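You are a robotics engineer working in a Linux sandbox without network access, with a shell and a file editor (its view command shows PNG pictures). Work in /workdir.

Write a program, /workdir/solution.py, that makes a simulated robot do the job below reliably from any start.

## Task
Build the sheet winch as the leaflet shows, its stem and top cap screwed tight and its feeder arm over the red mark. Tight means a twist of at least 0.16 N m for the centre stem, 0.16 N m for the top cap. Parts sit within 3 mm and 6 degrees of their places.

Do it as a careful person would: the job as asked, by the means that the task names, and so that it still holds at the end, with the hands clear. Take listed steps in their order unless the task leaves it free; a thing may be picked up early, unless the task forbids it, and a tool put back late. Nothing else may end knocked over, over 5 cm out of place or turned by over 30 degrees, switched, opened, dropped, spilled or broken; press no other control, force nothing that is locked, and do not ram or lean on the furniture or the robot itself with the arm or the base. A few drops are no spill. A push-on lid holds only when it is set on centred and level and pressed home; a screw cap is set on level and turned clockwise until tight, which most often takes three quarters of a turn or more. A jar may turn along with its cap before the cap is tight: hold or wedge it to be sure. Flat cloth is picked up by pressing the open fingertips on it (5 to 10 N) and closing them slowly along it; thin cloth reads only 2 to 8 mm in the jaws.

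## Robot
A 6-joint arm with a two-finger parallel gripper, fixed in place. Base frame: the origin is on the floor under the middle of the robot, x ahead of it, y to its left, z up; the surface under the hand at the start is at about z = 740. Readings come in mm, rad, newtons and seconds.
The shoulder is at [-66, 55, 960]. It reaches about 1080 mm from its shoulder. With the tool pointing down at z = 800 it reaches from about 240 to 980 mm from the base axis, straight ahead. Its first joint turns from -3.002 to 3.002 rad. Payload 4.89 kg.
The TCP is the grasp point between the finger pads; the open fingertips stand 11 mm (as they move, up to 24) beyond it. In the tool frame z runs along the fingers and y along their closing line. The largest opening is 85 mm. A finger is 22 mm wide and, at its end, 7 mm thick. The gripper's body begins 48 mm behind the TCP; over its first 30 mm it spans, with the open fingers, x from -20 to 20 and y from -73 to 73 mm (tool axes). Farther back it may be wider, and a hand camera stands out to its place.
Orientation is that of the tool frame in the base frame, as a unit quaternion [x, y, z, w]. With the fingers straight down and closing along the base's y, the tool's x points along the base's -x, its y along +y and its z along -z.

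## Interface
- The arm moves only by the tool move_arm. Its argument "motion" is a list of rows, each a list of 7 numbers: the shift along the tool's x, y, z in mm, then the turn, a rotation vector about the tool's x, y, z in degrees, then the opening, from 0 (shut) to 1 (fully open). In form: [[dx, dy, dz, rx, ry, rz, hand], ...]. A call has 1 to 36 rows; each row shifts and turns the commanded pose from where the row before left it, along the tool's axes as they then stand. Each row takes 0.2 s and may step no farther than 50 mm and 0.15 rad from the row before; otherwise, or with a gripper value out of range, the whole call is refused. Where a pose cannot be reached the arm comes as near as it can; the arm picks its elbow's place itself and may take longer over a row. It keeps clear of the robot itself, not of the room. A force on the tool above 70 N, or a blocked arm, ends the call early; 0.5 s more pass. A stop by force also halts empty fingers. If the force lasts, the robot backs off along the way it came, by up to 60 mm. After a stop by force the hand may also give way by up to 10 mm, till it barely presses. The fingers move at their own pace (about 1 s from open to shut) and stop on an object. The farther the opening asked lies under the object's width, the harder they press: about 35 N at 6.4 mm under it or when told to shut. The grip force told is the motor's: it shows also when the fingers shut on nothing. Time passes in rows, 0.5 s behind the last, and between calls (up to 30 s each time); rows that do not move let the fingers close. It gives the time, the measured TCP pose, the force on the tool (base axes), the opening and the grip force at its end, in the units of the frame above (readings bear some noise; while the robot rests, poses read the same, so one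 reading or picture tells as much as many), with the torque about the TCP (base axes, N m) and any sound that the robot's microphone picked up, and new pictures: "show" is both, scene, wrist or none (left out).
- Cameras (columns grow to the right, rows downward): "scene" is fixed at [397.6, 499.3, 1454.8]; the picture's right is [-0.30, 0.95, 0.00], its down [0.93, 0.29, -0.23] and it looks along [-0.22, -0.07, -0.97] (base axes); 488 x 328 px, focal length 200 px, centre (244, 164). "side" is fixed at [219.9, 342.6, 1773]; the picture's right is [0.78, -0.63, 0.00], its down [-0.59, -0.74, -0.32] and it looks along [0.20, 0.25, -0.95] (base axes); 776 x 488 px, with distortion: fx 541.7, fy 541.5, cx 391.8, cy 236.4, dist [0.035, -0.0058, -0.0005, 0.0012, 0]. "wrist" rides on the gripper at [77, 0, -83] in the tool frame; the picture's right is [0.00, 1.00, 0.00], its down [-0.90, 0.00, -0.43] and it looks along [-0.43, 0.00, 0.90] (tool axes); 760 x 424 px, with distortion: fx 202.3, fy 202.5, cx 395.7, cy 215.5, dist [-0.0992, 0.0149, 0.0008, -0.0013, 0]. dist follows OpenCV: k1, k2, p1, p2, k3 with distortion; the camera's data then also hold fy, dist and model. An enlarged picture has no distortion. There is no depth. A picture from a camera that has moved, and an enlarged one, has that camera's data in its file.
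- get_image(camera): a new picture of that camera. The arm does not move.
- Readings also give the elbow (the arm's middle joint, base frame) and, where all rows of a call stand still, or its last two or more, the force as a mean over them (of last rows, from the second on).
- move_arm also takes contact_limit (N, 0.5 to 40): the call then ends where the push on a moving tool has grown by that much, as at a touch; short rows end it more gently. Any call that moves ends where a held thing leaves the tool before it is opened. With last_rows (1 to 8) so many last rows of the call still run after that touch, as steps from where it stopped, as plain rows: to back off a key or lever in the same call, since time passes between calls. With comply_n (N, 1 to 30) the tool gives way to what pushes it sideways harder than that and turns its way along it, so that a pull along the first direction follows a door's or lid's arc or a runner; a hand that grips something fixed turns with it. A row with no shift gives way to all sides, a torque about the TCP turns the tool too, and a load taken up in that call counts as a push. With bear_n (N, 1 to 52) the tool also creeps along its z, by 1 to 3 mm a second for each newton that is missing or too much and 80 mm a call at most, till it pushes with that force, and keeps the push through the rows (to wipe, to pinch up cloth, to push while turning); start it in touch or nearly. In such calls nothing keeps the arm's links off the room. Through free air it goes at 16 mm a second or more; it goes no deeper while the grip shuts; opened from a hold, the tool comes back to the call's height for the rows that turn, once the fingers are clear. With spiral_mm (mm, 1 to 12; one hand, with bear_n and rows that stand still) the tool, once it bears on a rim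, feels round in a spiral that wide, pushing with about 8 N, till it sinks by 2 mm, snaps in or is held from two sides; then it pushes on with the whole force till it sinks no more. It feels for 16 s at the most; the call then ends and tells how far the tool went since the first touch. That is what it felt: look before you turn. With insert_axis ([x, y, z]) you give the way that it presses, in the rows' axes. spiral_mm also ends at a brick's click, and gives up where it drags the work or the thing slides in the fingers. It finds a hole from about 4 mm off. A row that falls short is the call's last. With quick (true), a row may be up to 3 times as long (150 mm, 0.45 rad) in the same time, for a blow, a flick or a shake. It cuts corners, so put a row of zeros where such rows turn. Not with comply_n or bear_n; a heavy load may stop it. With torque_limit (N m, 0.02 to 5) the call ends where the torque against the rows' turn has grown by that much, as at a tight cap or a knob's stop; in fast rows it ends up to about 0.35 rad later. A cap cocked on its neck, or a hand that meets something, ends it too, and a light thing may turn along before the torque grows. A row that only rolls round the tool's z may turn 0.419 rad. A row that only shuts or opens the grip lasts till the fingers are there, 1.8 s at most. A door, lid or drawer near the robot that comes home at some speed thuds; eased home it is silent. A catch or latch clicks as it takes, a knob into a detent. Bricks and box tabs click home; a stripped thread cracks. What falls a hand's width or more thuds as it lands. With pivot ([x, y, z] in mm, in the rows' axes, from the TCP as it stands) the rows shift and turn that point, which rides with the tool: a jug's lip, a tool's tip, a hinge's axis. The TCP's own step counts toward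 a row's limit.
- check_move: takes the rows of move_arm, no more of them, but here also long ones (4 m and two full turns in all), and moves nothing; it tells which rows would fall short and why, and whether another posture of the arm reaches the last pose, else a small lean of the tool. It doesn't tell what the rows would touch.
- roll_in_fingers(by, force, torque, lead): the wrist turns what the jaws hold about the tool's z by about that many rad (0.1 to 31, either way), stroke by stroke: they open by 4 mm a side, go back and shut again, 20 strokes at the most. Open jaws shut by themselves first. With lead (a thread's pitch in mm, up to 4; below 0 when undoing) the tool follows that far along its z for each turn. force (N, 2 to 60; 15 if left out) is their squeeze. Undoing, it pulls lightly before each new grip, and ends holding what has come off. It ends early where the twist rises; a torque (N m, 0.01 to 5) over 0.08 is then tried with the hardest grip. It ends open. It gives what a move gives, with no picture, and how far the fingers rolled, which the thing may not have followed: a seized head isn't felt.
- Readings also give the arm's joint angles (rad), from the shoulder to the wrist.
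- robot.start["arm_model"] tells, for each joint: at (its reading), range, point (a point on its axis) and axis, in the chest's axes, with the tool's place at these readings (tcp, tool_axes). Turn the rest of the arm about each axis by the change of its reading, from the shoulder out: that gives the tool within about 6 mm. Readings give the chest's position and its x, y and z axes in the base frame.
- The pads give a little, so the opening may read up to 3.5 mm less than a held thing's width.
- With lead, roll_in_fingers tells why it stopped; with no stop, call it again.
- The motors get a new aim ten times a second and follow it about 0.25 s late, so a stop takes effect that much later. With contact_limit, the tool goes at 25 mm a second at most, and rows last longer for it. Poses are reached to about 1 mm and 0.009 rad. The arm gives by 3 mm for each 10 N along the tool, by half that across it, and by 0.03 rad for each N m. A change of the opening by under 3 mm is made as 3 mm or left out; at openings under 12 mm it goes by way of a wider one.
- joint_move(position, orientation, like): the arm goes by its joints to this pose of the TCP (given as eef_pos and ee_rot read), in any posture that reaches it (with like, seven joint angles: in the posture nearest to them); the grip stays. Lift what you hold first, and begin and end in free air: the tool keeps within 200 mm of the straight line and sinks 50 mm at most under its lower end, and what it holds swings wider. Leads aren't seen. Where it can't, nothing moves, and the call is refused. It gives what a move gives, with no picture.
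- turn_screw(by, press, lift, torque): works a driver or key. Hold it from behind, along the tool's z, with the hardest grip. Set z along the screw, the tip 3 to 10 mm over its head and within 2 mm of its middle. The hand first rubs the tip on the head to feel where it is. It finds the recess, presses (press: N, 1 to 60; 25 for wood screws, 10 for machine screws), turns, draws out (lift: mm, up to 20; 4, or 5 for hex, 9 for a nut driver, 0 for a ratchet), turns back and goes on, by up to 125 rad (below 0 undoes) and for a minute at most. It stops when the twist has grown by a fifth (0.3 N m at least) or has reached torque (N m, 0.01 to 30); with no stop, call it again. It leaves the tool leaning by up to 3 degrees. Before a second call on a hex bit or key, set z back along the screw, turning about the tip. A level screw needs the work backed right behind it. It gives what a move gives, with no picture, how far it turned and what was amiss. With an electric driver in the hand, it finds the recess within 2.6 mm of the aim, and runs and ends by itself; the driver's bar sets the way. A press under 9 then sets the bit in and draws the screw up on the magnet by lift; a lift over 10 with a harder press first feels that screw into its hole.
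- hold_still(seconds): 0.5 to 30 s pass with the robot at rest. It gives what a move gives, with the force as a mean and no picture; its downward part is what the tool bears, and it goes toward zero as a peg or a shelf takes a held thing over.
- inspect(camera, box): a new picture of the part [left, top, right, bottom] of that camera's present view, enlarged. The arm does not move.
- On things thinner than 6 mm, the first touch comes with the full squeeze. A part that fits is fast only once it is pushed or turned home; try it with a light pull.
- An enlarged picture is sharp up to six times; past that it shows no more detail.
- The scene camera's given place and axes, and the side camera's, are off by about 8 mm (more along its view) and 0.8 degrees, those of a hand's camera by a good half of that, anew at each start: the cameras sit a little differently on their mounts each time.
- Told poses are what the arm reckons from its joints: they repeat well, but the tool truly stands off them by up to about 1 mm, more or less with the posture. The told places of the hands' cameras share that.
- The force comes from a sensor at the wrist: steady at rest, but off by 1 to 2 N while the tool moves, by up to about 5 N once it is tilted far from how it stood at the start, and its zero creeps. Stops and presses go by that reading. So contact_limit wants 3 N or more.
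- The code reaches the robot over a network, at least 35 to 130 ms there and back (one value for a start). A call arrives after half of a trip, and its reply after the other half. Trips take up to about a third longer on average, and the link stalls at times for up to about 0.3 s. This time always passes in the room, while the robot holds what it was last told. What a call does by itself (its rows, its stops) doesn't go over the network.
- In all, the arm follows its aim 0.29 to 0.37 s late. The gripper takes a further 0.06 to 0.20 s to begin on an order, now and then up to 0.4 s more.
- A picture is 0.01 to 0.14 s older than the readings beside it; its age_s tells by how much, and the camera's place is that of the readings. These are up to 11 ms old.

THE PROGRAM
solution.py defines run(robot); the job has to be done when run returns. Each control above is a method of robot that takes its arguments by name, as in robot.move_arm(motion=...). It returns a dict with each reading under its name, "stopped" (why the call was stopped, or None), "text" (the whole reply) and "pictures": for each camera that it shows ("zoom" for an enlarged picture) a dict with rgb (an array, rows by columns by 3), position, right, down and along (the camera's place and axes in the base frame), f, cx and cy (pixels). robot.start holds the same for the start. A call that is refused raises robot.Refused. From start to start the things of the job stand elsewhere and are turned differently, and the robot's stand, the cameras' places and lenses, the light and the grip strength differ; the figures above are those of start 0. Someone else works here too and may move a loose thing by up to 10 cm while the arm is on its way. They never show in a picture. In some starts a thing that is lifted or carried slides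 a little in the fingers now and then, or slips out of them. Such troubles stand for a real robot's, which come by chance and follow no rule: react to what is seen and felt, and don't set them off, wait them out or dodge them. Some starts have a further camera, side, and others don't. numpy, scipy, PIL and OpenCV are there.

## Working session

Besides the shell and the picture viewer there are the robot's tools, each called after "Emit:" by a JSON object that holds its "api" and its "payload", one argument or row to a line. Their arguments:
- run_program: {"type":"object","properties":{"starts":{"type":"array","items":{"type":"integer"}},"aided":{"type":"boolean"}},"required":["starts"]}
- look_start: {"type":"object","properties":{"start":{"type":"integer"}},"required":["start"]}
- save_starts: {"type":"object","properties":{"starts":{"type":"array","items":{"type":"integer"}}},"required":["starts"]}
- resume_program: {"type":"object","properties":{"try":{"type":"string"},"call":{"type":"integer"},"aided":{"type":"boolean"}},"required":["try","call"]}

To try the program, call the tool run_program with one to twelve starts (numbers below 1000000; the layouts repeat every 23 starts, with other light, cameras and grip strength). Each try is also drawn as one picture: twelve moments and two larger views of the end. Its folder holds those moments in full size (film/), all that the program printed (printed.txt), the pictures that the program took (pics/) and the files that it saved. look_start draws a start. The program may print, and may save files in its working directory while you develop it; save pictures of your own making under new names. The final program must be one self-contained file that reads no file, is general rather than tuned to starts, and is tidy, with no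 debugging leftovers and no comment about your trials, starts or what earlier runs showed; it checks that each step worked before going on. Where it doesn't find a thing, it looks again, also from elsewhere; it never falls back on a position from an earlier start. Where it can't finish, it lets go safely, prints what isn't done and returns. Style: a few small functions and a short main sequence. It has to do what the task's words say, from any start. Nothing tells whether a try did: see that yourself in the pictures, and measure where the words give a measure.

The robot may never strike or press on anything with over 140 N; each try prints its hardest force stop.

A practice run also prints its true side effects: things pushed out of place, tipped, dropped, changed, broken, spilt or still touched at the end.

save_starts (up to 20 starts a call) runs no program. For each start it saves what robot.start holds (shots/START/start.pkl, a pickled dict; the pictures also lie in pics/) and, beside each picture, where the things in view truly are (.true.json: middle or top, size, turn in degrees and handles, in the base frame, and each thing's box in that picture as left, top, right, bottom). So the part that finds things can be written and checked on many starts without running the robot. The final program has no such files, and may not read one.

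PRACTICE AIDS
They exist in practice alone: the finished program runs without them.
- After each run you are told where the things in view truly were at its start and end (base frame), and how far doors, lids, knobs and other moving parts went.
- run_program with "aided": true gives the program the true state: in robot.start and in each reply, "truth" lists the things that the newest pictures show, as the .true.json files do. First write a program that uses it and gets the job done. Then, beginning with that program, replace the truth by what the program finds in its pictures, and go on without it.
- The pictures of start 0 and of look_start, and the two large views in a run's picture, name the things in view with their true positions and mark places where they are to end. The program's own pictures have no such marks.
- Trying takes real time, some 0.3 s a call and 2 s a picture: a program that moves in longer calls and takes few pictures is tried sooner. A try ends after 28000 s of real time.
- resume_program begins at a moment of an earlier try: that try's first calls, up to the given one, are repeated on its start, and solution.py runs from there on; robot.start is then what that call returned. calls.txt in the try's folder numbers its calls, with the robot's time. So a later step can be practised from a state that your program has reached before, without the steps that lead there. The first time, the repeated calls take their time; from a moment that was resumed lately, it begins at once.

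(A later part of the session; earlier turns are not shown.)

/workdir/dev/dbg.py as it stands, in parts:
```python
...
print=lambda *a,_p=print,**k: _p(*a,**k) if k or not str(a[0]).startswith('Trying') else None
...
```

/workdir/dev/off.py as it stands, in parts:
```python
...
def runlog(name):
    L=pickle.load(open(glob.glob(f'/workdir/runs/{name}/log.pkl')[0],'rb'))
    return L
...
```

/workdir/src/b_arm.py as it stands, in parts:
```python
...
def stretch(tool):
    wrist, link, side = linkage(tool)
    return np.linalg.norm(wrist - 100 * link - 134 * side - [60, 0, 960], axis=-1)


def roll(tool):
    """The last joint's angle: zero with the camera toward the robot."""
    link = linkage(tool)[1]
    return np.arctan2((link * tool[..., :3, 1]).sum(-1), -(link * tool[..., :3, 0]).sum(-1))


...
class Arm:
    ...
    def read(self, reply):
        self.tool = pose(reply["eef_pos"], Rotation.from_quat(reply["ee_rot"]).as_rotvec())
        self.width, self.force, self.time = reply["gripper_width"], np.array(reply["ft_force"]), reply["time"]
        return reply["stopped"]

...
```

```bash
cd /workdir && cat src/h_work.py; cat dev/dbg.py dev/e11.py dev/e10.py dev/lg.sh dev/mk.sh
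```

```text
# ---------------------------------------------------------------- handling the parts

SQUEEZE = 12.0
TWIST = {STEM: 0.28, CAP: 0.22}
THREAD = 7.5
ROUNDS = 24
PATIENCE = 1500.0


class Load:
    """A held part: its kind, and the tool's pose in its frame."""

    def __init__(self, kind, grasp):
        self.kind, self.grasp = kind, grasp


def close_on(arm, kind, tool):
    """Lowers the open fingers gently to the tool pose and shuts them. Tells whether they hold the part."""
    opening = arm.opening
    arm.settle(raised(tool, 40), 20 * UP)
    for descent in (40, 1.5):
        if arm.feel(-descent * UP, step=5):
            if arm.tool[2, 3] > tool[2, 3] + 4:
                return False
            arm.go(raised(arm.aim, 2))
        arm.grip(kind.width - SQUEEZE)
        if abs(arm.width - kind.width) < 3.5:
            return True
        arm.grip(opening)
    return False


def pick(arm, bench, part, tool, opening):
    """Takes a part with the planned grasp and lifts it."""
    kind, frame, arm.opening = part.kind, part.frame, opening
    travel(arm, bench, raised(tool, 40))
    view = arm.look(kind.spots(frame).mean(0), (kind.radius if frame[2, 2] > 0.7 else kind.reach) + 25)
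    view.cover(bench.solids(but=part))
    score, seen = bench.score(kind, frame, [view])
    if score < 0.1 or np.linalg.norm(kind.middle(seen) - kind.middle(frame)) > 6:
        raise Trouble(f"the {kind.name} is not where it was")
    shift = pose(((seen - frame) @ np.linalg.inv(frame) @ tool)[:3, 3] * [1, 1, 0])
    if not close_on(arm, kind, shift @ tool):
        part.bumps = np.concatenate([part.bumps, balls(arm.tool, opening)[0][:18]])
        raise Trouble(f"the fingers did not get hold of the {kind.name}")
    arm.load, part.frame = Load(kind, kind.grasp(shift @ frame, arm.tool)), None
    arm.go(raised(arm.aim, 35), step=12)


def regard(arm):
    """Measures in a picture how the held part sits in the fingers."""
    kind = arm.load.kind
    if not arm.holds():
        raise Trouble(f"the {kind.name} slipped out of the fingers")
    frame, pinch = arm.tool @ np.linalg.inv(arm.load.grasp), arm.tool @ pose((tip_depth(kind.width) - 4) * UP)
    view = arm.look(kind.middle(frame), max(kind.radius, kind.height / 2) + 15)
    pitches = np.r_[0, -0.08, 0.08, np.outer(np.arange(0.2, 0.8 if kind.height > 100 else 0.3, 0.12), (-1, 1)).ravel()]
    starts = [pose(-slide * UP) @ pinch @ pose(turn=[0, pitch, 0]) @ np.linalg.inv(pinch) @ frame
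              for slide in (0, 4, 8) for pitch in pitches]
    fits = [refine(kind, start, [view], [2, 0.3, 2, 0.005, 0.05, 0.1 * kind.keyed], axes=arm.tool[:3, :3]) for start in starts]
    frame, share = max(fits, key=lambda fit: fit[1] + 0.02 * (fit is fits[0]))
    if share > 0.2:
        arm.load.grasp = np.linalg.inv(frame) @ arm.tool


def release(arm, part, frame):
    """Lets go of the held part, which is then expected at this pose."""
    if not arm.holds():
        raise Trouble(f"the {part.kind.name} slipped out of the fingers")
    arm.grip(part.kind.width + 8)
    arm.load, part.frame = None, frame


def lay_down(arm, bench, part):
    """Puts the held part down on a free place, as nearly upright as the hand can."""
    regard(arm)
    kind, grasp, cloud = part.kind, arm.load.grasp, bench.cloud()
    for tilt, choosy in [(tilt, True) for tilt in kind.lays()] + [(abs(slant(grasp)), False)]:
        place = plan_laying(bench, cloud, part, grasp, tilt, choosy)
        if place is not None:
            travel(arm, bench, raised(place @ grasp, 25))
            arm.feel(-40 * UP, force=4)
            return release(arm, part, place)
    raise Trouble(f"there is no free place to put the {kind.name} down")


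def drag(arm, bench, part):
    """Bears lightly on a part that the fingers can't get round, and draws it into the open."""
    shift, tool = plan_drag(bench, part)
    arm.opening, part.bumps = 0, part.bumps[:0]
    travel(arm, bench, raised(tool, 25))
    if arm.feel(-40 * UP):
        arm.go(raised(arm.aim, -1.5))
        arm.feel(shift, force=15)
        part.frame = pose(shift) @ part.frame


def set_on(arm, bench, part):
    """Lowers the held part onto its seat, as far as the hand can follow it, and lets go."""
    kind, entry, cloud = part.kind, part.entry, bench.cloud()
    plan = plan_seating(cloud, part, arm.load.grasp, roll(arm.aim))
    for aside in [np.zeros(3)] * 2 + list(1.3 * heading(np.radians([0, 120, 240, 60, 180, 300]))):
        if plan:
            travel(arm, bench, raised(plan[0] @ arm.load.grasp, entry + 15))
            regard(arm)
            plan = plan_seating(cloud, part, arm.load.grasp, roll(arm.aim))
        if not plan:
            raise Trouble(f"the {kind.name} has to be taken another way")
        tool, lift = pose(aside) @ plan[0] @ arm.load.grasp, plan[1]
        if np.linalg.norm(step_between(arm.aim, tool)[1]) > 0.15:
            travel(arm, bench, raised(tool, entry + 15))
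        arm.settle(raised(tool, entry), np.linalg.inv(arm.load.grasp)[:3, 3])
        arm.feel((lift - entry - 2 * (lift == 0)) * UP, force=6, step=3)
        if not arm.holds() or arm.tool[2, 3] < tool[2, 3] + lift + (THREAD if kind in TWIST else 2.5):
            return release(arm, part, part.seat)
        arm.go(raised(tool, entry + 15), step=15)
    raise Trouble(f"the {kind.name} would not go on")


def screw(arm, bench, part):
    """Takes a threaded part from above and turns it tight."""
    kind = part.kind
    tool = tool_pose(part.seat[:3, 3] + ((100 if kind is STEM else 9) + tip_depth(kind.width)) * UP, -UP, 0)
    arm.opening = kind.width + 14
    travel(arm, bench, raised(tool, 45))
    arm.settle(raised(tool, 40), 20 * UP)
    if arm.feel(-40 * UP, step=5):
        raise Trouble(f"the fingers met the {kind.name}")
    for _ in range(4):
        stopped = arm.read(arm.robot.roll_in_fingers(by=20, force=20, torque=TWIST[kind], lead=1.5)) or ""
        arm.aim, arm.opening = arm.tool, min(arm.width, 85)
        if "torque asked" in stopped:
            part.tight, part.frame = True, part.seat
            return
    raise Trouble(f"the {kind.name} did not turn tight")


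def free_hand(arm, bench, part):
    if arm.load and arm.holds():
        lay_down(arm, bench, part)
    arm.load = None


def advance(arm, bench, part):
    """Looks where a part is, and does what is due next."""
    free_hand(arm, bench, part)
    locate(arm, bench, part)
    threaded = part.kind in TWIST
    if part.is_seated(3) and (part.tight or not threaded):
        part.fitted, part.frame = True, part.seat
    elif threaded and (part.tight or part.is_seated(THREAD + 1)):
        screw(arm, bench, part)
    else:
        if part.kind in (SHAFT, SHANK):  # Lifted by its head, a lying shaft would swing in the fingers.
            part.kind = SHAFT if part.frame[2, 2] > 0.8 else SHANK
        plan = plan_grasp(bench, part)
        if plan is None:
            return drag(arm, bench, part)
        pick(arm, bench, part, *plan)
        set_on(arm, bench, part)


def fit(arm, bench, part):
    """Works on a part till it is seen to be fitted."""
    deadline = arm.time + PATIENCE
    for _ in range(ROUNDS):
        try:
            advance(arm, bench, part)
        except (Trouble, arm.robot.Refused) as trouble:
            print(f"Trying again: {trouble}.")
        if part.fitted:
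            return
        if arm.time > deadline:
            break
    free_hand(arm, bench, part)
    raise Trouble(f"the {part.kind.name} could not be fitted")


def run(robot):
    arm, done = Arm(robot), 0
    try:
        bench = calibrate(arm, find_base(arm))
        take_stock(arm, bench)
        for part in bench.parts:
            fit(arm, bench, part)
            done += 1
        print("The winch is built.")
    except (Trouble, robot.Refused) as trouble:
        print(f"Stopped: {trouble}. Not fitted: {', '.join(kind.name for kind, *_ in STEPS[done:])}.")
    arm.follow(path(arm.aim, at_height(arm.aim, SURVEY_HEIGHT)))


# ======== debug harness
import time, pickle, functools, traceback
np.set_printoptions(suppress=True,precision=1,linewidth=220)
class DBG: t=0; truth={}; log=[]; tag=''; n=0; t0=time.time(); pics=0; bench=None; limit=9000
def say(*a):
    with open('log.txt','a') as f: print(f'[{DBG.t:5.0f} {time.time()-DBG.t0:5.0f}]',*a,file=f)
TN={'gear':'winch gear','bearing':'roller bearing','red spacer':'bearing spacer','drum':'ribbed drum'}
def tr(kind,F):
    m=carry(F,np.array([[10.3,0,-7]]))[0] if kind is FEEDER else kind.middle(F)
    L=[t for t in DBG.truth.get('last',[]) if t['name']==TN.get(kind.name,kind.name)]
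    if not L: return 'no-truth'
    t=min(L,key=lambda t:np.linalg.norm(m-t['centre'])); return f"true-est {np.array(t['centre'])-m} tilt {t['tilt']} yaw {t['yaw']} z {t['foot_top_z']}"
def tilt(F): return round(float(np.degrees(np.arccos(np.clip(F[2,2],-1,1)))))
_read=Arm.read
def _r(self,reply):
    DBG.t=reply['time']; DBG.reply=reply; s=_read(self,reply)
    snd=[l for l in reply['text'].split('\n') if 'sound' in l or 'heard' in l]
    if s or snd: say('    stop:',(s or '').replace('the force on the tool changed by as much as was asked; the commanded pose now lies on the row\'s line, as far along as the tool got','touch')[:120],'F',self.force,'z',round(self.tool[2,3],1),'w',self.width,snd or '')
    return s
Arm.read=_r
_vi=View.__init__
def _i(self,picture,*a):
    _vi(self,picture,*a); self.pic={k:(cv2.imencode('.jpg',v[...,::-1],[1,96])[1] if k=='rgb' else v) for k,v in picture.items()}
View.__init__=_i
_look=Arm.look
def _l(self,point,span):
    if time.time()-DBG.t0>DBG.limit: raise SystemError('out of time')
    v=_look(self,point,span); DBG.log.append(dict(tag=DBG.tag,t=DBG.t,pic=v.pic,tool=v.tool,target=np.array(point),mount=self.mount.copy(),truth=DBG.truth.get('last'),state=[(p.frame,p.fitted) for p in DBG.bench.parts] if DBG.bench else None)); DBG.view=v; return v
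Arm.look=_l
class Spy:
    def __init__(s,r): s.r=r; s.start=r.start; s.Refused=r.Refused
    def __getattr__(s,k):
        f=getattr(s.r,k)
        def g(**a):
            o=f(**a)
            if k=='inspect': DBG.truth['last']=o.get('truth') or []
            if k=='roll_in_fingers': say('    roll:',o['text'][o['text'].find('fingers rolled'):].replace('\n',' | ')[:200])
            return o
        return g
def wrap(name,after=None):
    f=globals()[name]
    def g(*a,**k):
        old=DBG.tag; DBG.tag=name
        try: r=f(*a,**k)
        finally: DBG.tag=old
        if after: after(r,*a,**k)
        return r
    globals()[name]=g
def lean(G): return round(float(slant(G)),1)
def note(kind,F): DBG.log[-1].setdefault('items',[]).append((kind.name,F))
wrap('find_base',lambda r,arm:say('base',r[:3,3]))
def _c(b,arm,base): DBG.bench=b; DBG.log[-1]['bench']=(b.base,b.white); say('calibrated',b.base[:3,3],round(np.degrees(np.arctan2(b.base[1,0],b.base[0,0])),2),arm.mount[:3],np.degrees(arm.mount[3:]).round(2).tolist())
wrap('calibrate',_c)
def _s(r,arm,b):
    DBG.log[-1]['fixed']=(b.outline,b.leaflet,b.blocks); say('stock missing',[p.kind.name for p in b.missing()],'leaflet',b.leaflet is not None)
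wrap('take_stock',_s)
wrap('survey',lambda *a:say('  survey'))
wrap('seek'); wrap('locate'); wrap('screw')
_id=Bench.identify
def _ident(self,kind,views,place,expected):
    t=time.time(); s,F=_id(self,kind,views,place,expected); DBG.log[-1]['ident']=(kind.name,place,expected,s,F)
    if F is not None: note(kind,F); DBG.log[-2]['items']=[(kind.name,F)]
    say(f'  ident {kind.name} {"exp" if expected is not None else "any"} {place.round()} {s:.2f}',*([f'tilt {tilt(F)}',tr(kind,F)] if F is not None else []),f'({time.time()-t:.0f}s)'); return s,F
Bench.identify=_ident
_rfr=Bench.refresh
def _refresh(self,view):
    old=[p.frame for p in self.parts]; _rfr(self,view)
    for p,F in zip(self.parts,old):
        if F is not None and (p.frame is None or np.linalg.norm(p.frame[:3,3]-F[:3,3])>10): say('  refresh:',p.kind.name,'gone' if p.frame is None else 'moved',tr(p.kind,F if p.frame is None else p.frame))
Bench.refresh=_refresh
_fit=fit
def fit(arm,b,part): say(f'== {b.parts.index(part)} {part.kind.name}'); _fit(arm,b,part)
wrap('pick',lambda r,arm,b,p,tool,op:(say('  picked slant',lean(arm.load.grasp),'tool',lean(tool),'open',op,'w',arm.width,'roll',round(float(roll(tool)),2),'grasp',arm.load.grasp[:3,3],'score %.2f'%DBG.score[0],tr(p.kind,DBG.score[1])),note(p.kind,DBG.score[1])))
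_sc=Bench.score
def _score(self,*a): DBG.score=_sc(self,*a); return DBG.score
Bench.score=_score
_rf=refine
def refine(*a,**k): r=_rf(*a,**k); DBG.shares.append(r[1]); return r
DBG.shares=[]
_regard=regard
def regard(arm):
    G0=arm.load.grasp; k=arm.load.kind; DBG.tag='regard'; n0=len(DBG.shares); _regard(arm); G=arm.load.grasp; DBG.log[-1]['grasp']=(k.name,G0)
    F=arm.tool@np.linalg.inv(G); note(k,F); d=np.linalg.inv(G)[:3,3]-np.linalg.inv(G0)[:3,3]
    say('  in hand: moved',d,'slant',lean(G),'share %.2f/%.2f'%(DBG.shares[n0],max(DBG.shares[n0:])),tr(k,F))
wrap('release',lambda r,arm,p,F:say('  released z',round(arm.tool[2,3],1),'tilt',tilt(F),'F',arm.force))
_T=Trouble.__init__
def _ti(self,m): _T(self,m); say('!! TROUBLE',m)
Trouble.__init__=_ti
wrap('lay_down',lambda r,*a:say('  laid down'))
_run=run
def run(robot):
    DBG.t0=time.time()
    try: _run(Spy(robot))
    except BaseException: say(traceback.format_exc()); print(traceback.format_exc()[-300:])
    n=sum(p.fitted for p in DBG.bench.parts); print('end',n); say('end',n); pickle.dump(DBG.log,open('log.pkl','wb'))
print=lambda *a,_p=print,**k: _p(*a,**k) if k or not str(a[0]).startswith('Trying') else None
wrap('drag',lambda r,arm,b,p:say('  dragged',p.kind.name,'tool',lean(arm.tool),'F',arm.force))

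# ---- tumbling: the part is let go tilted over a free place, then taken again till it could be seated
DBG.limit=2300
SETS={375:[10,5,14],481:[14,11,15],339:[5,13,10],410:[15,13,7],304:[11,14,8],444:[13,15,5],590:[10,2,14],589:[10,2,14],480:[14,11,15],305:[11,14,8],340:[5,13,10],409:[15,13,7],445:[13,15,5]}
class Done(Exception): pass
_set_on=set_on
RNG=np.random.default_rng(int(time.time()*1000)%100000)
def set_on(arm,bench,part):
    kind=part.kind; plan=plan_seating(bench.cloud(),part,arm.load.grasp,roll(arm.aim))
    if not plan: raise Trouble('another way')
    travel(arm,bench,raised(plan[0]@arm.load.grasp,part.entry+15)); regard(arm); say('  READY',kind.name)
    G=arm.load.grasp; cloud=bench.cloud(); tree=cKDTree(cloud[:,:2])
    for _ in range(3000):
        spot=carry(bench.base,np.array([[RNG.uniform(-350,350),RNG.uniform(-200,100),0]]))[0]
        if not bench.on_table(spot,130) or tree.query(spot[:2])[0]<kind.reach+25-_/100: continue
        lean=RNG.uniform(50,85); along=np.sin(np.radians(lean))*heading(np.array(RNG.uniform(0,6.3)))-np.cos(np.radians(lean))*UP
        T=tool_pose(spot+100*UP,along,RNG.uniform(-2.5,2.5)); F=T@np.linalg.inv(G)
        if tilt(F)<(85 if abs(slant(G))>15 else 70): continue
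        T=raised(T,max(TABLE+RNG.uniform(10,50)-carry(F,kind.cloud)[:,2].min(),TABLE+10-lowest(T,85)))
        if reachable(lifted(T,(0,100))).all() and np.minimum(*room(lifted(T,(0,30,60)),85,cloud)).min()>10: break
    else: raise SystemError('no tumble')
    travel(arm,bench,T); arm.grip(85); arm.load=None; say('  TUMBLED at',kind.middle(T@np.linalg.inv(G)),'tilt',tilt(T@np.linalg.inv(G))); part.bumps=part.bumps[:0]
    raise Done()
def _run2(robot):
    arm=Arm(robot); bench=calibrate(arm,find_base(arm)); take_stock(arm,bench)
    ks=SETS[min(SETS,key=lambda x:abs(x-bench.base[0,3]))]
    for k in ks*9:
        part=bench.parts[k]; say('==',k,part.kind.name)
        for rep in range(3):
            for _ in range(7):
                try: advance(arm,bench,part)
                except Done: break
                except (Trouble,robot.Refused) as t:
                    if 'not found' in str(t): break
            else: say('GAVE UP',part.kind.name); break
        free_hand(arm,bench,part)
        try: locate(arm,bench,part)
        except Trouble: pass
_run=_run2

# ---- forced drops: each part is let go once on its way, with this chance
DROP=dict(chance=1.0,done=set(),rng=None)
_set_on=set_on
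def set_on(arm,bench,part):
    if DROP['rng'] is None: DROP['rng']=np.random.default_rng(int(bench.base[0,3]*100)+int(time.time()))
    rng=DROP['rng']; k=bench.parts.index(part)
    plan=plan_seating(bench.cloud(),part,arm.load.grasp,roll(arm.aim))
    if k in DROP['done'] or not plan or rng.random()>(0.5 if k<4 else DROP['chance']): return _set_on(arm,bench,part)
    DROP['done'].add(k); go=arm.go; goals=[]
    arm.go=lambda *g,**kw: goals.extend(g)
    travel(arm,bench,raised(plan[0]@arm.load.grasp,part.entry+15)); del arm.go
    tools=[t for a,b in zip([arm.aim]+goals,goals) for t in path(a,b)]
    steps=[step_between(a,b) for a,b in zip([arm.aim]+tools,tools)][:36]
    n=int(rng.integers(1,len(steps)+1))
    rows=[[*s.tolist(),*np.degrees(t).tolist(),(arm.opening if i<n-2 else min(part.kind.width+12,85))/85] for i,(s,t) in enumerate(steps[:n])]
    arm.read(arm.robot.move_arm(motion=rows)); arm.aim=arm.tool; arm.grip(min(part.kind.width+12,85))
    say('  FORCED DROP at',part.kind.middle(arm.tool@np.linalg.inv(arm.load.grasp)),f'{n}/{len(steps)}')
    raise Trouble('dropped')
# lg.sh run from-pattern lines
awk -v p="$2" 'index($0,p){f=1} f' runs/$1/log.txt | sed 's/true-est/t-e/; s/stopped in row//; s/    */ /g' | cut -c1-${4:-170} | head -${3:-40}
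cd /workdir; cat src/[a-y]_*.py dev/dbg.py $@ > solution.py; python -m py_compile solution.py && wc -l solution.py
```

```bash
cd /workdir && sh dev/lg.sh 019_start0 "TUMBLED" 70 190; echo; echo ======; sh dev/lg.sh 019_start7 "[  567" 30 220
```

```text
[  117 279] TUMBLED at [ 13.5 792.5 836.3] tilt 83
[  131 377] ident drum any [ 66. 784. 740.] 0.49 tilt 110 t-e [ 0.  -1.1 -0.3] tilt 110 yaw -110.0 z [695.0, 860.0] (80s)
[  167 454] ident drum exp [375. 673. 763.] 0.05 tilt 110 t-e [-320.7  148.7  -23.7] tilt 110 yaw -110.0 z [695.0, 860.0] (45s)
[  215 502] survey
[  222 597] ident drum any [ 57. 781. 740.] 0.48 tilt 110 t-e [-0.2 -1.1 -0.3] tilt 110 yaw -110.0 z [695.0, 860.0] (86s)
[  260 676] ident drum any [727. 816. 740.] 0.00 (51s)
[  297 744] ident drum any [311. 673. 747.] 0.05 tilt 110 t-e [-252.3  131.2 -7.2] tilt 110 yaw -110.0 z [695.0, 860.0] (43s)
[  332 808] ident drum any [375. 736. 747.] 0.05 tilt 110 t-e [-274.7 56.2 2.6] tilt 110 yaw -110.0 z [695.0, 860.0] (37s)
[  366 884] ident drum any [375. 609. 747.] 0.06 tilt 110 t-e [-318.5  161.4 -7.2] tilt 110 yaw -110.0 z [695.0, 860.0] (50s)
[  402 959] ident drum any [439. 673. 747.] 0.03 tilt 110 t-e [-322. 78.9 -7.2] tilt 110 yaw -110.0 z [695.0, 860.0] (51s)
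[  437  1031] ident drum any [375. 673. 891.] 0.05 tilt 1 t-e [-358.3  104.7  -11.6] tilt 110 yaw -110.0 z [695.0, 860.0] (45s)
[  472  1110] ident drum any [375. 673. 861.] 0.04 tilt 1 t-e [-296.7 44.9  -10.5] tilt 110 yaw -110.0 z [695.0, 860.0] (53s)
[  506  1194] ident drum any [375. 673. 831.] 0.01 tilt 0 t-e [-384.7  241.6  -18.3] tilt 110 yaw -110.0 z [695.0, 860.0] (55s)
[  541  1284] ident drum any [375. 673. 801.] 0.04 tilt 110 t-e [-281.9  133. -57.6] tilt 110 yaw -110.0 z [695.0, 860.0] (62s)
[  576  1373] ident drum any [375. 673. 771.] 0.05 tilt 110 t-e [-268.1  134.7  -30.7] tilt 110 yaw -110.0 z [695.0, 860.0] (59s)
[  625  1421] survey
[  632  1530] ident drum any [ 62. 780. 740.] 0.49 tilt 110 t-e [-0.2 -1.  -0.2] tilt 110 yaw -110.0 z [695.0, 860.0] (101s)
[  668  1602] ident drum any [-251.  858.  740.] 0.01 tilt 44 t-e [360.2 -41.4 -47.7] tilt 110 yaw -110.0 z [695.0, 860.0] (52s)
[  718  1648] survey
[  725  1745] ident drum any [ 66. 781. 740.] 0.49 tilt 110 t-e [-0.  -1.2 -0.3] tilt 110 yaw -110.0 z [695.0, 860.0] (88s)
[  760  1800] ident drum any [322. 692. 740.] 0.06 tilt 110 t-e [-254.2  130.1  -11.7] tilt 110 yaw -110.0 z [695.0, 860.0] (32s)
[  792  1863] ident drum any [386. 746. 740.] 0.03 tilt 110 t-e [-311.9 73.4  -20.3] tilt 110 yaw -110.0 z [695.0, 860.0] (45s)
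[  838  1895] picked slant -56.9 tool 52.7 open 54 w 39.6 roll 1.08 grasp [-14.5  -4.8 111.3] score 0.41 t-e [ 0.2 -1.3 -0.3] tilt 110 yaw -110.0 z [695.0, 860.0]
[  844  1909] in hand: moved [-26.3 0.7  27.8] slant -35.3 share 0.15/0.70 t-e [-0.2 -0.4 -1.2] tilt 21 yaw -65.0 z [903.0, 1054.0]
[  844  1909] READY drum
[  851  1919] !! TROUBLE the arm was stopped on its way
[  851  1923] in hand: moved [-77.4  -0.3  16.8] slant 10.9 share 0.13/0.21 t-e [-17.2  14.1  -8.2] tilt 45 yaw 96.0 z [725.0, 906.0]
[  861  1936] stop:  3: touch F [-0.4  0.5 -3.1] z 868.3 w 39.6 
[  863  1938] released z 868.3 tilt 0 F [-0.1  0.4 -0.2]
[  863  1938] laid down
[  872  1960] ident drum exp [ 55. 703. 740.] 1.05 tilt 0 t-e [-0.6 -1.4  0. ] tilt 0 yaw -62.0 z [740.0, 850.0] (11s)
[  895  1980] picked slant -0.1 tool -0.0 open 54 w 39.6 roll 0.02 grasp [  0.4  -0.5 112.3] score 0.73 t-e [-0.7 -1.9 -0.1] tilt 0 yaw -62.0 z [740.0, 850.0]
[  899  1989] in hand: moved [ 0.4  0.4 -0.9] slant 0.0 share 0.78/0.78 t-e [ 0.2 -0.8 -1. ] tilt 0 yaw -91.0 z [920.0, 1030.0]
[  899  1989] READY drum
[  908  2000] TUMBLED at [ -9.6 730.5 841.6] tilt 84
[  920  2121] ident drum any [ 32. 717. 740.] 0.49 tilt 110 t-e [ 0.3 -0.9 -0.4] tilt 110 yaw -48.0 z [692.0, 863.0] (109s)
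[  956  2186] ident drum exp [375. 673. 763.] 0.05 tilt 110 t-e [-298.6 73.5  -14.8] tilt 110 yaw -48.0 z [692.0, 863.0] (39s)
[ 1004  2231] survey
[ 1011  2272] ident drum any [ 17. 707. 740.] 0.50 tilt 110 t-e [ 0.4 -0.6 -0.4] tilt 110 yaw -48.0 z [692.0, 863.0] (32s)
[ 1048  2319] ident drum any [728. 817. 740.] 0.00 (20s)
[ 1073  2335] Traceback (most recent call last):
  File "solution.py", line 1488, in run
 try: _run(Spy(robot))
 ~~~~^^^^^^^^^^^^
  File "solution.py", line 1523, in _run2
 try: advance(arm,bench,part)
 ~~~~~~~^^^^^^^^^^^^^^^^
  File "solution.py", line 1350, in advance
 locate(arm, bench, part)
 ~~~~~~^^^^^^^^^^^^^^^^^^
  File "solution.py", line 1439, in g
 try: r=f(*a,**k)
 ~^^^^^^^^
  File "solution.py", line 1198, in locate
 seek(arm, bench, part, places(arm, bench, part, expected, view))
 ~~~~^^^^^^^^^^^^^^^^^^^^^^^^^^^^^^^^^^^^^^^^^^^^^^^^^^^^^^^^^^^^
  File "solution.py", line 1439, in g
 try: r=f(*a,**k)
 ~^^^^^^^^
  File "solution.py", line 1154, in seek
 views.append(arm.look(middle, part.kind.reach + 40))
 ~~~~~~~~^^^^^^^^^^^^^^^^^^^^^^^^^^^^^^
  File "solution.py", line 1422, in _l
 if time.time()-DBG.t0>DBG.limit: raise SystemError('out of time')
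 ^^^^^^^^^^^^^^^^^^^^^^^^^^^^^^^^
SystemError: out of time

[ 1073  2335] end 0

======
[  567  1020] in hand: moved [-1.9  0.4  2.8] slant -41.4 share 0.62/0.66 t-e [ 0.8  0.7 -0.6] tilt 0 yaw 151.0 z [905.0, 1033.0]
[  567  1020] READY main shaft
[  576  1033] stop:  F [-0.6 -0.6 -1. ] z 798.7 w 85.1 ['heard: thud']
[  576  1033] TUMBLED at [233.9 660.6 795.8] tilt 106
[  578  1035] !! TROUBLE the arm was stopped on its way
[  578  1035] == 13 upper jaw
[  579  1036] !! TROUBLE the arm was stopped on its way
[  580  1039] !! TROUBLE the arm was stopped on its way
[  581  1041] !! TROUBLE the arm was stopped on its way
[  583  1043] !! TROUBLE the arm was stopped on its way
[  584  1045] !! TROUBLE the arm was stopped on its way
[  585  1047] !! TROUBLE the arm was stopped on its way
[  586  1049] !! TROUBLE the arm was stopped on its way
[  586  1049] GAVE UP upper jaw
[  587  1052] !! TROUBLE the arm was stopped on its way
[  587  1052] == 15 top cap
[  588  1053] !! TROUBLE the arm was stopped on its way
[  590  1055] !! TROUBLE the arm was stopped on its way
[  591  1057] !! TROUBLE the arm was stopped on its way
[  592  1059] !! TROUBLE the arm was stopped on its way
[  593  1060] !! TROUBLE the arm was stopped on its way
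[  594  1062] !! TROUBLE the arm was stopped on its way
[  595  1063] !! TROUBLE the arm was stopped on its way
[  595  1063] GAVE UP top cap
[  597  1065] !! TROUBLE the arm was stopped on its way
[  597  1065] == 5 main shaft
[  598  1067] !! TROUBLE the arm was stopped on its way
[  599  1070] !! TROUBLE the arm was stopped on its way
[  600  1072] !! TROUBLE the arm was stopped on its way
[  601  1074] !! TROUBLE the arm was stopped on its way
```

```bash
cd /workdir && sh dev/lg.sh 019_start3 "[  443" 100 200
```

```text
[  443 862] in hand: moved [ 0.2 -0.7 -0.8] slant 0.3 share 0.79/0.79 t-e [-0.3  0.1 -0.5] tilt 0 yaw -109.0 z [922.0, 1032.0]
[  443 862] READY drum
[  456 881] TUMBLED at [336.8 285.2 831.6] tilt 83
[  468 977] ident drum any [510. 278. 740.] 0.59 tilt 110 t-e [-0.3  0.2 -0.2] tilt 110 yaw 160.0 z [690.0, 864.0] (78s)
[  503  1010] ident upper jaw any [272. 264. 740.] 0.95 tilt 0 t-e [ 0.3  0.4 -0.2] tilt 0 yaw 27.0 z [740.0, 750.0] (3s)
[  521  1028] stop:  9: touch F [0.3 3.1 0.8] z 785.9 w 54.3 
[  521  1028] !! TROUBLE the fingers did not get hold of the drum
[  532  1143] ident drum exp [506. 293. 740.] 0.70 tilt 110 t-e [-0.5  1.1 -0.2] tilt 110 yaw 159.0 z [690.0, 864.0] (101s)
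[  572  1181] stop:  8: touch F [-1. 1. 0.9] z 868.6 w 0.0 
[  576  1186] dragged drum tool -0.2 F [-1.2  1.3  0.4]
[  587  1314] ident drum exp [475. 261. 740.] 0.51 tilt 110 t-e [ 0.4 -0.1 -0.2] tilt 110 yaw 159.0 z [690.0, 864.0] (113s)
[  622  1431] ident drum any [519. 309. 740.] 0.52 tilt 110 t-e [ 0.3  0.2 -0.2] tilt 110 yaw 159.0 z [690.0, 864.0] (87s)
[  664  1467] stop:  7: touch F [-1. 3.1  1.4] z 788.5 w 54.3 
[  664  1467] !! TROUBLE the fingers did not get hold of the drum
[  675  1567] ident drum exp [504. 291. 740.] 0.55 tilt 110 t-e [-0.5  0.6 -0.2] tilt 110 yaw 157.0 z [690.0, 865.0] (85s)
[  714  1593] stop:  8: touch F [-1.2  1. 1.1] z 868.6 w 0.0 
[  718  1596] dragged drum tool 0.1 F [-0.8  1.1 -0.8]
[  730  1686] ident drum exp [471. 261. 740.] 0.53 tilt 110 t-e [-0.6  0.7 -0.8] tilt 110 yaw 157.0 z [690.0, 864.0] (80s)
[  773  1722] picked slant -77.8 tool 33.0 open 54 w 39.5 roll 2.23 grasp [-12.2 3.9 104.1] score 0.45 t-e [-0.9  0.4 -0.6] tilt 110 yaw 157.0 z [690.0, 864.0]
[  773  1722] !! TROUBLE another way
[  773  1726] in hand: moved [-10.8 0. 31.5] slant -57.9 share 0.01/0.31 t-e [-1.3 -0.5 -2.7] tilt 86 yaw 144.0 z [719.0, 871.0]
[  781  1737] stop:  27: the held thing left the tool; the commanded pose is now the measured one F [-0.5  5.4  1.7] z 920.9 w 28.3 
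[  781  1737] !! TROUBLE the arm was stopped on its way
[  790  1769] ident drum any [374. 351. 740.] 1.12 tilt 0 t-e [-0.1  0.1 -0. ] tilt 0 yaw -39.0 z [740.0, 850.0] (19s)
[  815  1793] picked slant 0.0 tool 0.0 open 54 w 39.5 roll -0.0 grasp [ -0.1 0.7 113.9] score 0.87 t-e [-0.6 -0.2 -0.1] tilt 0 yaw -39.0 z [740.0, 850.0]
[  818  1801] in hand: moved [-0.  -0.3 -0.9] slant 0.5 share 0.81/0.81 t-e [ 0.4  0.5 -1.5] tilt 0 yaw -24.0 z [921.0, 1032.0]
[  818  1801] READY drum
[  826  1812] TUMBLED at [452.1  65.6 840.7] tilt 72
[  837  1835] ident drum any [497.  19. 740.] 1.07 tilt 0 t-e [-0.1  0.5 -0.1] tilt 0 yaw -4.0 z [740.0, 850.0] (12s)
[  847  1845] !! TROUBLE the drum is not where it was
[  855  1864] ident drum exp [489.  29. 740.] 1.04 tilt 0 t-e [-0.4  0.2 -0.1] tilt 0 yaw -4.0 z [740.0, 850.0] (9s)
[  875  1882] picked slant 0.1 tool -0.0 open 54 w 40.1 roll -0.05 grasp [  0.1  -0.2 113.5] score 0.80 t-e [-0.7  0.  -0.1] tilt 0 yaw -4.0 z [740.0, 850.0]
[  880  1894] in hand: moved [ 0.7 -0.5 -0.7] slant 0.1 share 0.79/0.79 t-e [-0.1  0.8 -0.7] tilt 0 yaw 70.0 z [920.0, 1031.0]
[  880  1894] READY drum
[  890  1907] TUMBLED at [433.9 125.4 847.9] tilt 74
[  904  1930] ident drum any [381.  23. 740.] 1.11 tilt 0 t-e [-0.5  0.4 -0. ] tilt 0 yaw 174.0 z [740.0, 850.0] (8s)
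[  904  1930] == 5 main shaft
[  926  1997] ident main shaft exp [339. 494. 775.] 0.28 tilt 123 t-e [-175.7 -175.3  -59.4] tilt 89 yaw 6.0 z [734.0, 766.0] (48s)
[  975  2042] survey
[  985  2139] ident main shaft any [448. 839. 740.] 0.28 tilt 87 t-e [-211.8 -570. -19.5] tilt 89 yaw 6.0 z [734.0, 766.0] (87s)
[ 1021  2165] !! TROUBLE the arm was stopped on its way
[ 1029  2173] !! TROUBLE the arm was stopped on its way
[ 1038  2183] !! TROUBLE the arm was stopped on its way
[ 1044  2191] !! TROUBLE the arm was stopped on its way
[ 1050  2198] !! TROUBLE the arm was stopped on its way
[ 1056  2206] !! TROUBLE the arm was stopped on its way
[ 1062  2214] !! TROUBLE the arm was stopped on its way
[ 1062  2214] GAVE UP main shaft
[ 1069  2223] !! TROUBLE the arm was stopped on its way
[ 1069  2223] == 13 upper jaw
[ 1075  2231] !! TROUBLE the arm was stopped on its way
[ 1076  2233] !! TROUBLE the arm was stopped on its way
[ 1078  2235] !! TROUBLE the arm was stopped on its way
[ 1080  2237] !! TROUBLE the arm was stopped on its way
[ 1081  2239] !! TROUBLE the arm was stopped on its way
[ 1082  2241] !! TROUBLE the arm was stopped on its way
[ 1084  2243] !! TROUBLE the arm was stopped on its way
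[ 1084  2243] GAVE UP upper jaw
[ 1085  2245] !! TROUBLE the arm was stopped on its way
[ 1085  2245] == 10 drum
[ 1094  2256] ident drum exp [392.  48. 740.] 1.44 tilt 0 t-e [-0.3  0.4 -0.1] tilt 0 yaw 174.0 z [740.0, 850.0] (0s)
[ 1110  2273] picked slant 10.1 tool 10.1 open 54 w 39.5 roll -0.05 grasp [  0.9 0.2 113.8] score 0.86 t-e [-0.6  0.4 -0.1] tilt 0 yaw 174.0 z [740.0, 850.0]
[ 1114  2284] in hand: moved [-0.6  0.  -0.3] slant 10.8 share 0.77/0.77 t-e [ 0.5  0.7 -0.5] tilt 1 yaw -124.0 z [920.0, 1032.0]
[ 1114  2284] READY drum
[ 1122  2296] TUMBLED at [400.3 158.9 820.1] tilt 81
[ 1130  2302] Traceback (most recent call last):
  File "solution.py", line 1488, in run
 try: _run(Spy(robot))
 ~~~~^^^^^^^^^^^^
  File "solution.py", line 1523, in _run2
 try: advance(arm,bench,part)
 ~~~~~~~^^^^^^^^^^^^^^^^
  File "solution.py", line 1350, in advance
 locate(arm, bench, part)
 ~~~~~~^^^^^^^^^^^^^^^^^^
  File "solution.py", line 1439, in g
 try: r=f(*a,**k)
 ~^^^^^^^^
  File "solution.py", line 1196, in locate
 view, arm.opening, part.frame = arm.look(middle, 140), 85, None
 ~~~~~~~~^^^^^^^^^^^^^
  File "solution.py", line 1422, in _l
 if time.time()-DBG.t0>DBG.limit: raise SystemError('out of time')
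 ^^^^^^^^^^^^^^^^^^^^^^^^^^^^^^^^
SystemError: out of time

[ 1130  2302] end 0
```

```bash
cd /workdir && ls runs/019_start7; wc -l runs/019_start7/calls.txt; grep -n -E " 57[4-9]\.| 58[0-3]\." runs/019_start7/calls.txt | cut -c1-400 | head -20; echo; grep -n -E " 102[0-9]\.| 101[0-9]\." runs/019_start3/calls.txt | cut -c1-400 | head
```

```text
calls.txt
film
film.png
log.pkl
log.txt
pics
printed.txt
solution.py
438 runs/019_start7/calls.txt
244:244 574.1 s move_arm
245:245 576.5 s move_arm
246:246 577.8 s move_arm
247:247 579.0 s move_arm
248:248 580.2 s move_arm
249:249 581.4 s move_arm
250:250 582.6 s move_arm
251:251 583.7 s move_arm

323:323 1021.1 s move_arm
324:324 1025.2 s move_arm
325:325 1025.3 s inspect
326:326 1028.7 s move_arm
```

```bash
cd /workdir && cat dev/off.py; sh dev/lg.sh 019_start5 "stock" 60 200
```

```text
import sys, glob, pickle, json, time
for f in sorted(glob.glob('/workdir/src/[a-y]_*.py')): exec(compile(open(f).read(), f, 'exec'))
np.set_printoptions(suppress=True,precision=2,linewidth=220)
from PIL import Image
def overlay(view, items, crop=None, scale=1):
    im=np.clip(view.rgb,0,255).astype(np.uint8).copy()
    im=cv2.resize(im,None,fx=scale,fy=scale,interpolation=cv2.INTER_CUBIC)
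    for shape,frame in items:
        for e in view.project(carry(frame,shape.edges(frame,view.eye)[0]).mean(1)):
            cv2.circle(im,tuple(np.int32(((e+.5)*scale-.5)*16)),10,(0,255,0),-1,cv2.LINE_AA,4)
    if crop is not None:
        c=((view.project(np.array([crop[0]]))[0]+.5)*scale).astype(int); r=int(crop[1]*scale*view.focal/np.linalg.norm(view.eye-crop[0]))
        im=cv2.getRectSubPix(im,(2*r,2*r),tuple(map(float,c))); im=cv2.resize(im,(crop[2],crop[2]),interpolation=cv2.INTER_AREA)
    return im
def sheet(ims,cols,name='/tmp/m1.png'):
    h=max(i.shape[0] for i in ims); w=max(i.shape[1] for i in ims); rows=-(-len(ims)//cols)
    out=np.zeros((rows*h,cols*w,3),np.uint8)
    for k,i in enumerate(ims): out[k//cols*h:k//cols*h+i.shape[0],k%cols*w:k%cols*w+i.shape[1]]=i
    Image.fromarray(out).save(name)
def label(im,t):
    im=np.ascontiguousarray(im); cv2.putText(im,t,(3,14),0,.45,(0,0,0),3); cv2.putText(im,t,(3,14),0,.45,(255,255,0),1); return im
def truths(n):
    T={}
    for f in glob.glob(f'/workdir/shots/{n}/pics/*.true.json'):
        for t in json.load(open(f))['things']: T[(t['name'],tuple(t['centre']))]=t
    return list(T.values())
def mkview(pic,tool,mount):
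    p=dict(pic); p['rgb']=cv2.imdecode(p['rgb'],1); return View(p,mount,tool)
def load(n,tags=None):
    L=pickle.load(open(f'/workdir/data/s{n}.pkl','rb')); D={}; mount=np.zeros(6)
    try: mount[:]=pickle.load(open(f'/workdir/data/cal{n}.pkl','rb'))[1]
    except Exception: pass
    for tag,pic,tool,extra in L:
        if pic is None: D[tag]=extra
        elif tags is None or tag in tags:
            v=mkview(pic,tool,mount); v.extra=extra; v.target=carry(D['frame'],np.array([[*extra,-15.]]))[0] if tag=='survey' else np.array(extra['centre'],float) if tag=='part' else D['frame'][:3,3] if 'frame' in D else None; D.setdefault(tag,[]).append(v)
    D['mount']=mount
    return D

NAME={'gear pin':PIN,'winch gear':GEAR,'centre stem':STEM,'main shaft':SHAFT,'drum washer':WASHER,'roller bearing':BEARING,'bearing spacer':SPACER,'ribbed drum':DRUM,'lower jaw':LOWER_JAW,'stripper ring':STRIPPER,'upper jaw':UPPER_JAW,'feeder arm':FEEDER,'top cap':CAP}
def tmid(kind,F): return carry(F,np.array([[10.3,0,-7]]))[0] if kind is FEEDER else kind.middle(F)
def bench_of(n):
    D=load(n,['survey','cal']); B=pickle.load(open(f'/workdir/data/cal{n}.pkl','rb'))[0]
    white=np.median(np.concatenate([v.colours(carry(B,circle(70,-15))[None])[0] for v in D['cal'][:3]]),0)
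    return Bench(B,white),D
BY={k.name:k for k in NAME.values()}
def runlog(name):
    L=pickle.load(open(glob.glob(f'/workdir/runs/{name}/log.pkl')[0],'rb'))
    return L
def vw(e):
    p=dict(e['pic']); p['rgb']=cv2.imdecode(p['rgb'],1)[...,::-1]; return View(p,e['mount'],e['tool'],e['target'])
def runbench(L):
    B,w=[e['bench'] for e in L if 'bench' in e][0]; return Bench(B,w)
def bench_at(L,i):
    b=runbench(L); b.outline,b.leaflet,b.blocks=[e['fixed'] for e in L if 'fixed' in e][0]
    for p,(F,f) in zip(b.parts,L[i]['state']): p.frame,p.fitted=F,f
    return b
[ 48 220] stock missing [] leaflet True
[ 48 220] == 11 lower jaw
[ 88 259] ident lower jaw exp [397. 292. 740.] 1.28 tilt 0 t-e [ 0.6  0.2 -0.7] tilt 0 yaw -2.0 z [740.0, 749.0] (0s)
[  100 277] picked slant -0.1 tool 0.3 open 84 w 69.7 roll 0.04 grasp [-0.2  0.4 18.1] score 0.83 t-e [ 0.4 -0.2 -0.6] tilt 0 yaw -2.0 z [740.0, 749.0]
[  102 282] stop:  10: the held thing left the tool; the commanded pose is now the measured one F [ 0.1 -0.2  0. ] z 941.9 w 58.3 
[  102 282] !! TROUBLE the arm was stopped on its way
[  110 297] ident lower jaw any [365. 470. 740.] 0.96 tilt 180 t-e [ 0.3 -0.6 -0.5] tilt 180 yaw 83.0 z [740.0, 749.0] (2s)
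[  131 324] picked slant -119.1 tool 61.0 open 84 w 69.1 roll 0.07 grasp [-8.9  5.4 -9.9] score 0.63 t-e [-0.1 -0.5 -1.2] tilt 180 yaw 83.0 z [740.0, 749.0]
[  131 324] !! TROUBLE another way
[  131 327] in hand: moved [ 0.1  0.5 -0.2] slant -119.6 share 0.65/0.65 t-e [ 0.4 -0.6  0. ] tilt 180 yaw 83.0 z [774.0, 784.0]
[  139 341] stop:  9: touch F [ 0.7 -0.2  1.3] z 778.0 w 69.1 
[  140 343] released z 777.9 tilt 70 F [ 0.7 -0.2  0. ]
[  140 343] laid down
[  150 364] ident lower jaw exp [  9. 606. 740.] 1.07 tilt 1 t-e [ 0.6  0.1 -0.9] tilt 0 yaw 127.0 z [740.0, 749.0] (6s)
[  165 383] picked slant 0.1 tool 0.6 open 84 w 70.0 roll 0.01 grasp [-0.1 -0.4 18.6] score 0.78 t-e [ 0.3 -0.3 -0.6] tilt 0 yaw 127.0 z [740.0, 749.0]
[  168 391] in hand: moved [-0.2  0.6  0.1] slant 0.9 share 0.63/0.63 t-e [ 0.6 -0.2 -0.4] tilt 1 yaw 94.0 z [921.0, 931.0]
[  168 391] READY lower jaw
[  174 400] TUMBLED at [390.3 459.2 822.3] tilt 71
[  185 420] ident lower jaw any [397. 535. 740.] 0.81 tilt 8 t-e [-0.1 -0.2 -0.1] tilt 7 yaw 124.0 z [739.0, 758.0] (4s)
[  203 444] picked slant 0.1 tool -0.4 open 84 w 70.0 roll -0.13 grasp [ 0.4  0.2 18.6] score 0.80 t-e [-0.  -0.6  0.1] tilt 7 yaw 124.0 z [739.0, 758.0]
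[  206 452] in hand: moved [-0.4  0.4 -0.4] slant 0.6 share 0.68/0.69 t-e [ 0.5 -1.2 -0.3] tilt 0 yaw 138.0 z [921.0, 931.0]
[  206 452] READY lower jaw
[  215 464] TUMBLED at [405.8 466.5 813.3] tilt 77
[  227 483] ident lower jaw any [392. 523. 740.] 0.95 tilt 0 t-e [ 0.6 -0.4 -0.6] tilt 0 yaw -13.0 z [740.0, 749.0] (4s)
[  236 499] !! TROUBLE the lower jaw is not where it was
[  244 529] ident lower jaw exp [391. 521. 740.] 0.03 tilt 91 t-e [-15.  -28.5 -18.6] tilt 0 yaw -13.0 z [740.0, 749.0] (18s)
[  267 552] ident lower jaw any [364. 454. 740.] 1.02 tilt 1 t-e [ 0.9 -0.1 -0.9] tilt 0 yaw -13.0 z [740.0, 749.0] (4s)
[  284 575] picked slant 0.1 tool 0.7 open 84 w 70.0 roll -0.05 grasp [ 0.1  0.5 18.3] score 0.81 t-e [ 0.5 -0.6 -0.6] tilt 0 yaw -13.0 z [740.0, 749.0]
[  286 578] stop:  10: the held thing left the tool; the commanded pose is now the measured one F [ 0.1 -0.1  0.7] z 939.8 w 58.3 ['heard: thud']
[  286 578] !! TROUBLE the arm was stopped on its way
[  294 617] ident lower jaw exp [304. 601. 850.] 0.03 tilt 122 t-e [  -5.6 -3.7 -102. ] tilt 0 yaw 13.0 z [762.0, 771.0] (29s)
[  330 653] survey
[  337 688] ident lower jaw any [240. 601. 747.] 0.05 tilt 103 t-e [ 20.6  15.6 -34.8] tilt 0 yaw 13.0 z [762.0, 771.0] (26s)
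[  360 726] ident lower jaw any [304. 665. 747.] 0.03 tilt 91 t-e [ 14.5 -27.6 -19.1] tilt 0 yaw 13.0 z [762.0, 771.0] (18s)
[  382 769] ident lower jaw any [304. 537. 747.] 0.05 tilt 91 t-e [  7.2  31.1 -33.1] tilt 0 yaw 13.0 z [762.0, 771.0] (25s)
[  406 811] ident lower jaw any [367. 601. 747.] 0.05 tilt 119 t-e [-18.4  -4.1 -29.6] tilt 0 yaw 13.0 z [762.0, 771.0] (21s)
[  428 849] ident lower jaw any [304. 601. 891.] 0.00 tilt 105 t-e [ -45.9 46.2 -175.1] tilt 0 yaw 13.0 z [762.0, 771.0] (21s)
[  451 902] ident lower jaw any [304. 601. 861.] 0.01 tilt 76 t-e [ -45.6 47.4 -149.7] tilt 0 yaw 13.0 z [762.0, 771.0] (35s)
[  489 943] survey
[  497 988] ident lower jaw any [-267.  855.  740.] 0.00 (35s)
[  536  1031] survey
[  536  1032] !! TROUBLE the lower jaw was not found
[  549  1078] ident lower jaw exp [304. 601. 850.] 0.01 tilt 119 t-e [  -6.4 0.9 -131.4] tilt 0 yaw 13.0 z [762.0, 771.0] (32s)
[  584  1120] survey
[  592  1156] ident lower jaw any [240. 601. 747.] 0.06 tilt 78 t-e [ 21.2  16.5 -35.8] tilt 0 yaw 13.0 z [762.0, 771.0] (24s)
[  613  1195] ident lower jaw any [304. 665. 747.] 0.05 tilt 88 t-e [-22.8 -19.  -21. ] tilt 0 yaw 13.0 z [762.0, 771.0] (19s)
[  635  1246] ident lower jaw any [304. 537. 747.] 0.05 tilt 91 t-e [  7.3  31.3 -33.4] tilt 0 yaw 13.0 z [762.0, 771.0] (31s)
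[  657  1307] ident lower jaw any [367. 601. 747.] 0.05 tilt 62 t-e [-19.2  -5.7 -29. ] tilt 0 yaw 13.0 z [762.0, 771.0] (41s)
[  680  1346] ident lower jaw any [304. 601. 891.] 0.00 tilt 45 t-e [ -46.6 45.8 -170.1] tilt 0 yaw 13.0 z [762.0, 771.0] (20s)
[  702  1402] ident lower jaw any [304. 601. 861.] 0.00 tilt 76 t-e [ -44.6 47.6 -149.8] tilt 0 yaw 13.0 z [762.0, 771.0] (37s)
[  738  1443] survey
[  747  1474] ident lower jaw any [-268.  857.  740.] 0.00 (20s)
[  786  1512] survey
[  786  1514] !! TROUBLE the lower jaw was not found
[  786  1514] == 14 feeder arm
[  797  1527] ident feeder arm exp [528. 395. 740.] 1.01 tilt 17 t-e [ 0.6  0.2 -1.5] tilt 19 yaw -59.0 z [720.0, 768.0] (1s)
[  813  1544] picked slant -10.2 tool 6.5 open 61.3 w 48.1 roll -0.06 grasp [ 0.9  0.3 24.2] score 0.48 t-e [ 0.6  0.1 -0.9] tilt 19 yaw -59.0 z [720.0, 768.0]
[  816  1550] in hand: moved [-0.9  0.3  1.9] slant -12.3 share 0.55/0.59 t-e [-0.1 -0.9 -0.4] tilt 2 yaw -45.0 z [898.0, 929.0]
[  816  1550] READY feeder arm
[  823  1557] TUMBLED at [473.4 306.8 809.9] tilt 70
```

```bash
cd /workdir && ls runs/019_start7/film; cat runs/019_start7/printed.txt | head; cat > /tmp/a.py <<'E'
exec(open('/workdir/dev/off.py').read())
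for r,t0 in (('019_start7',560),('019_start3',980)):
    L=runlog(r)
    for e in L:
        if t0<e['t']<t0+130: print(r,round(e['t']),e['tag'],e['tool'][:3,3],e['tool'][:3,2],round(float(roll(e['tool'])),2),round(float(stretch(e['tool']))))
E
OMP_NUM_THREADS=1 python /tmp/a.py
```

```text
00_0s.png
01_26s.png
02_85s.png
03_114s.png
04_163s.png
05_212s.png
06_270s.png
07_354s.png
08_446s.png
09_559s.png
10_688s.png
11_805s.png
end 0
019_start7 567 regard [ 451.1  448.  1000.2] [-0.36  0.61 -0.71] -1.86 507
019_start3 982 seek [494.1 767.  951.1] [ 0.  0. -1.] 1.41 805
019_start3 985 seek [380.7 824.6 950.3] [ 0. -0. -1.] 1.56 809
019_start3 1025 locate [207.5 436.3 949.9] [-0. -0. -1.] -0.0 413
019_start3 1034 locate [231.8 356.6 950.1] [ 0.01  0.   -1.  ] 0.61 357
019_start3 1036 seek [278.4 270.6 950. ] [ 0.01  0.   -1.  ] 0.59 319
019_start3 1040 locate [307.  261.8 950. ] [-0.  0. -1.] 0.59 330
019_start3 1042 seek [276.5 272.8 949.7] [-0.  0. -1.] 0.59 320
019_start3 1046 locate [305.1 264.7 950.4] [ 0. -0. -1.] 0.6 330
019_start3 1048 seek [276.1 273.4 950.3] [ 0. -0. -1.] 0.59 321
019_start3 1052 locate [306.4 265.8 950.1] [-0.  0. -1.] 0.6 332
019_start3 1054 seek [276.2 271.8 950. ] [-0.  0. -1.] 0.59 320
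019_start3 1058 locate [304.9 264.9 949.9] [-0.  0. -1.] 0.6 331
019_start3 1061 seek [277.5 273.2 949.8] [-0.  0. -1.] 0.59 322
019_start3 1065 locate [306.2 265.5 950.1] [ 0.    0.01 -1.  ] 0.59 330
019_start3 1067 seek [276.5 271.9 949.9] [ 0.    0.01 -1.  ] 0.58 319
019_start3 1071 locate [318.9 233.7 950. ] [ 0. -0. -1.] 0.59 321
019_start3 1073 seek [318.8 233.7 950.1] [ 0. -0. -1.] 0.59 321
019_start3 1089 locate [431.8 -17.6 949.3] [-0.  0. -1.] 0.6 340
019_start3 1091 seek [431.8 -17.5 949.3] [-0.  0. -1.] 0.6 340
019_start3 1094 seek [364.9  90.5 950.1] [-0. -0. -1.] 0.87 300
019_start3 1099 pick [391.4  48.1 894.1] [-0.17  0.04 -0.98] -0.05 315
```

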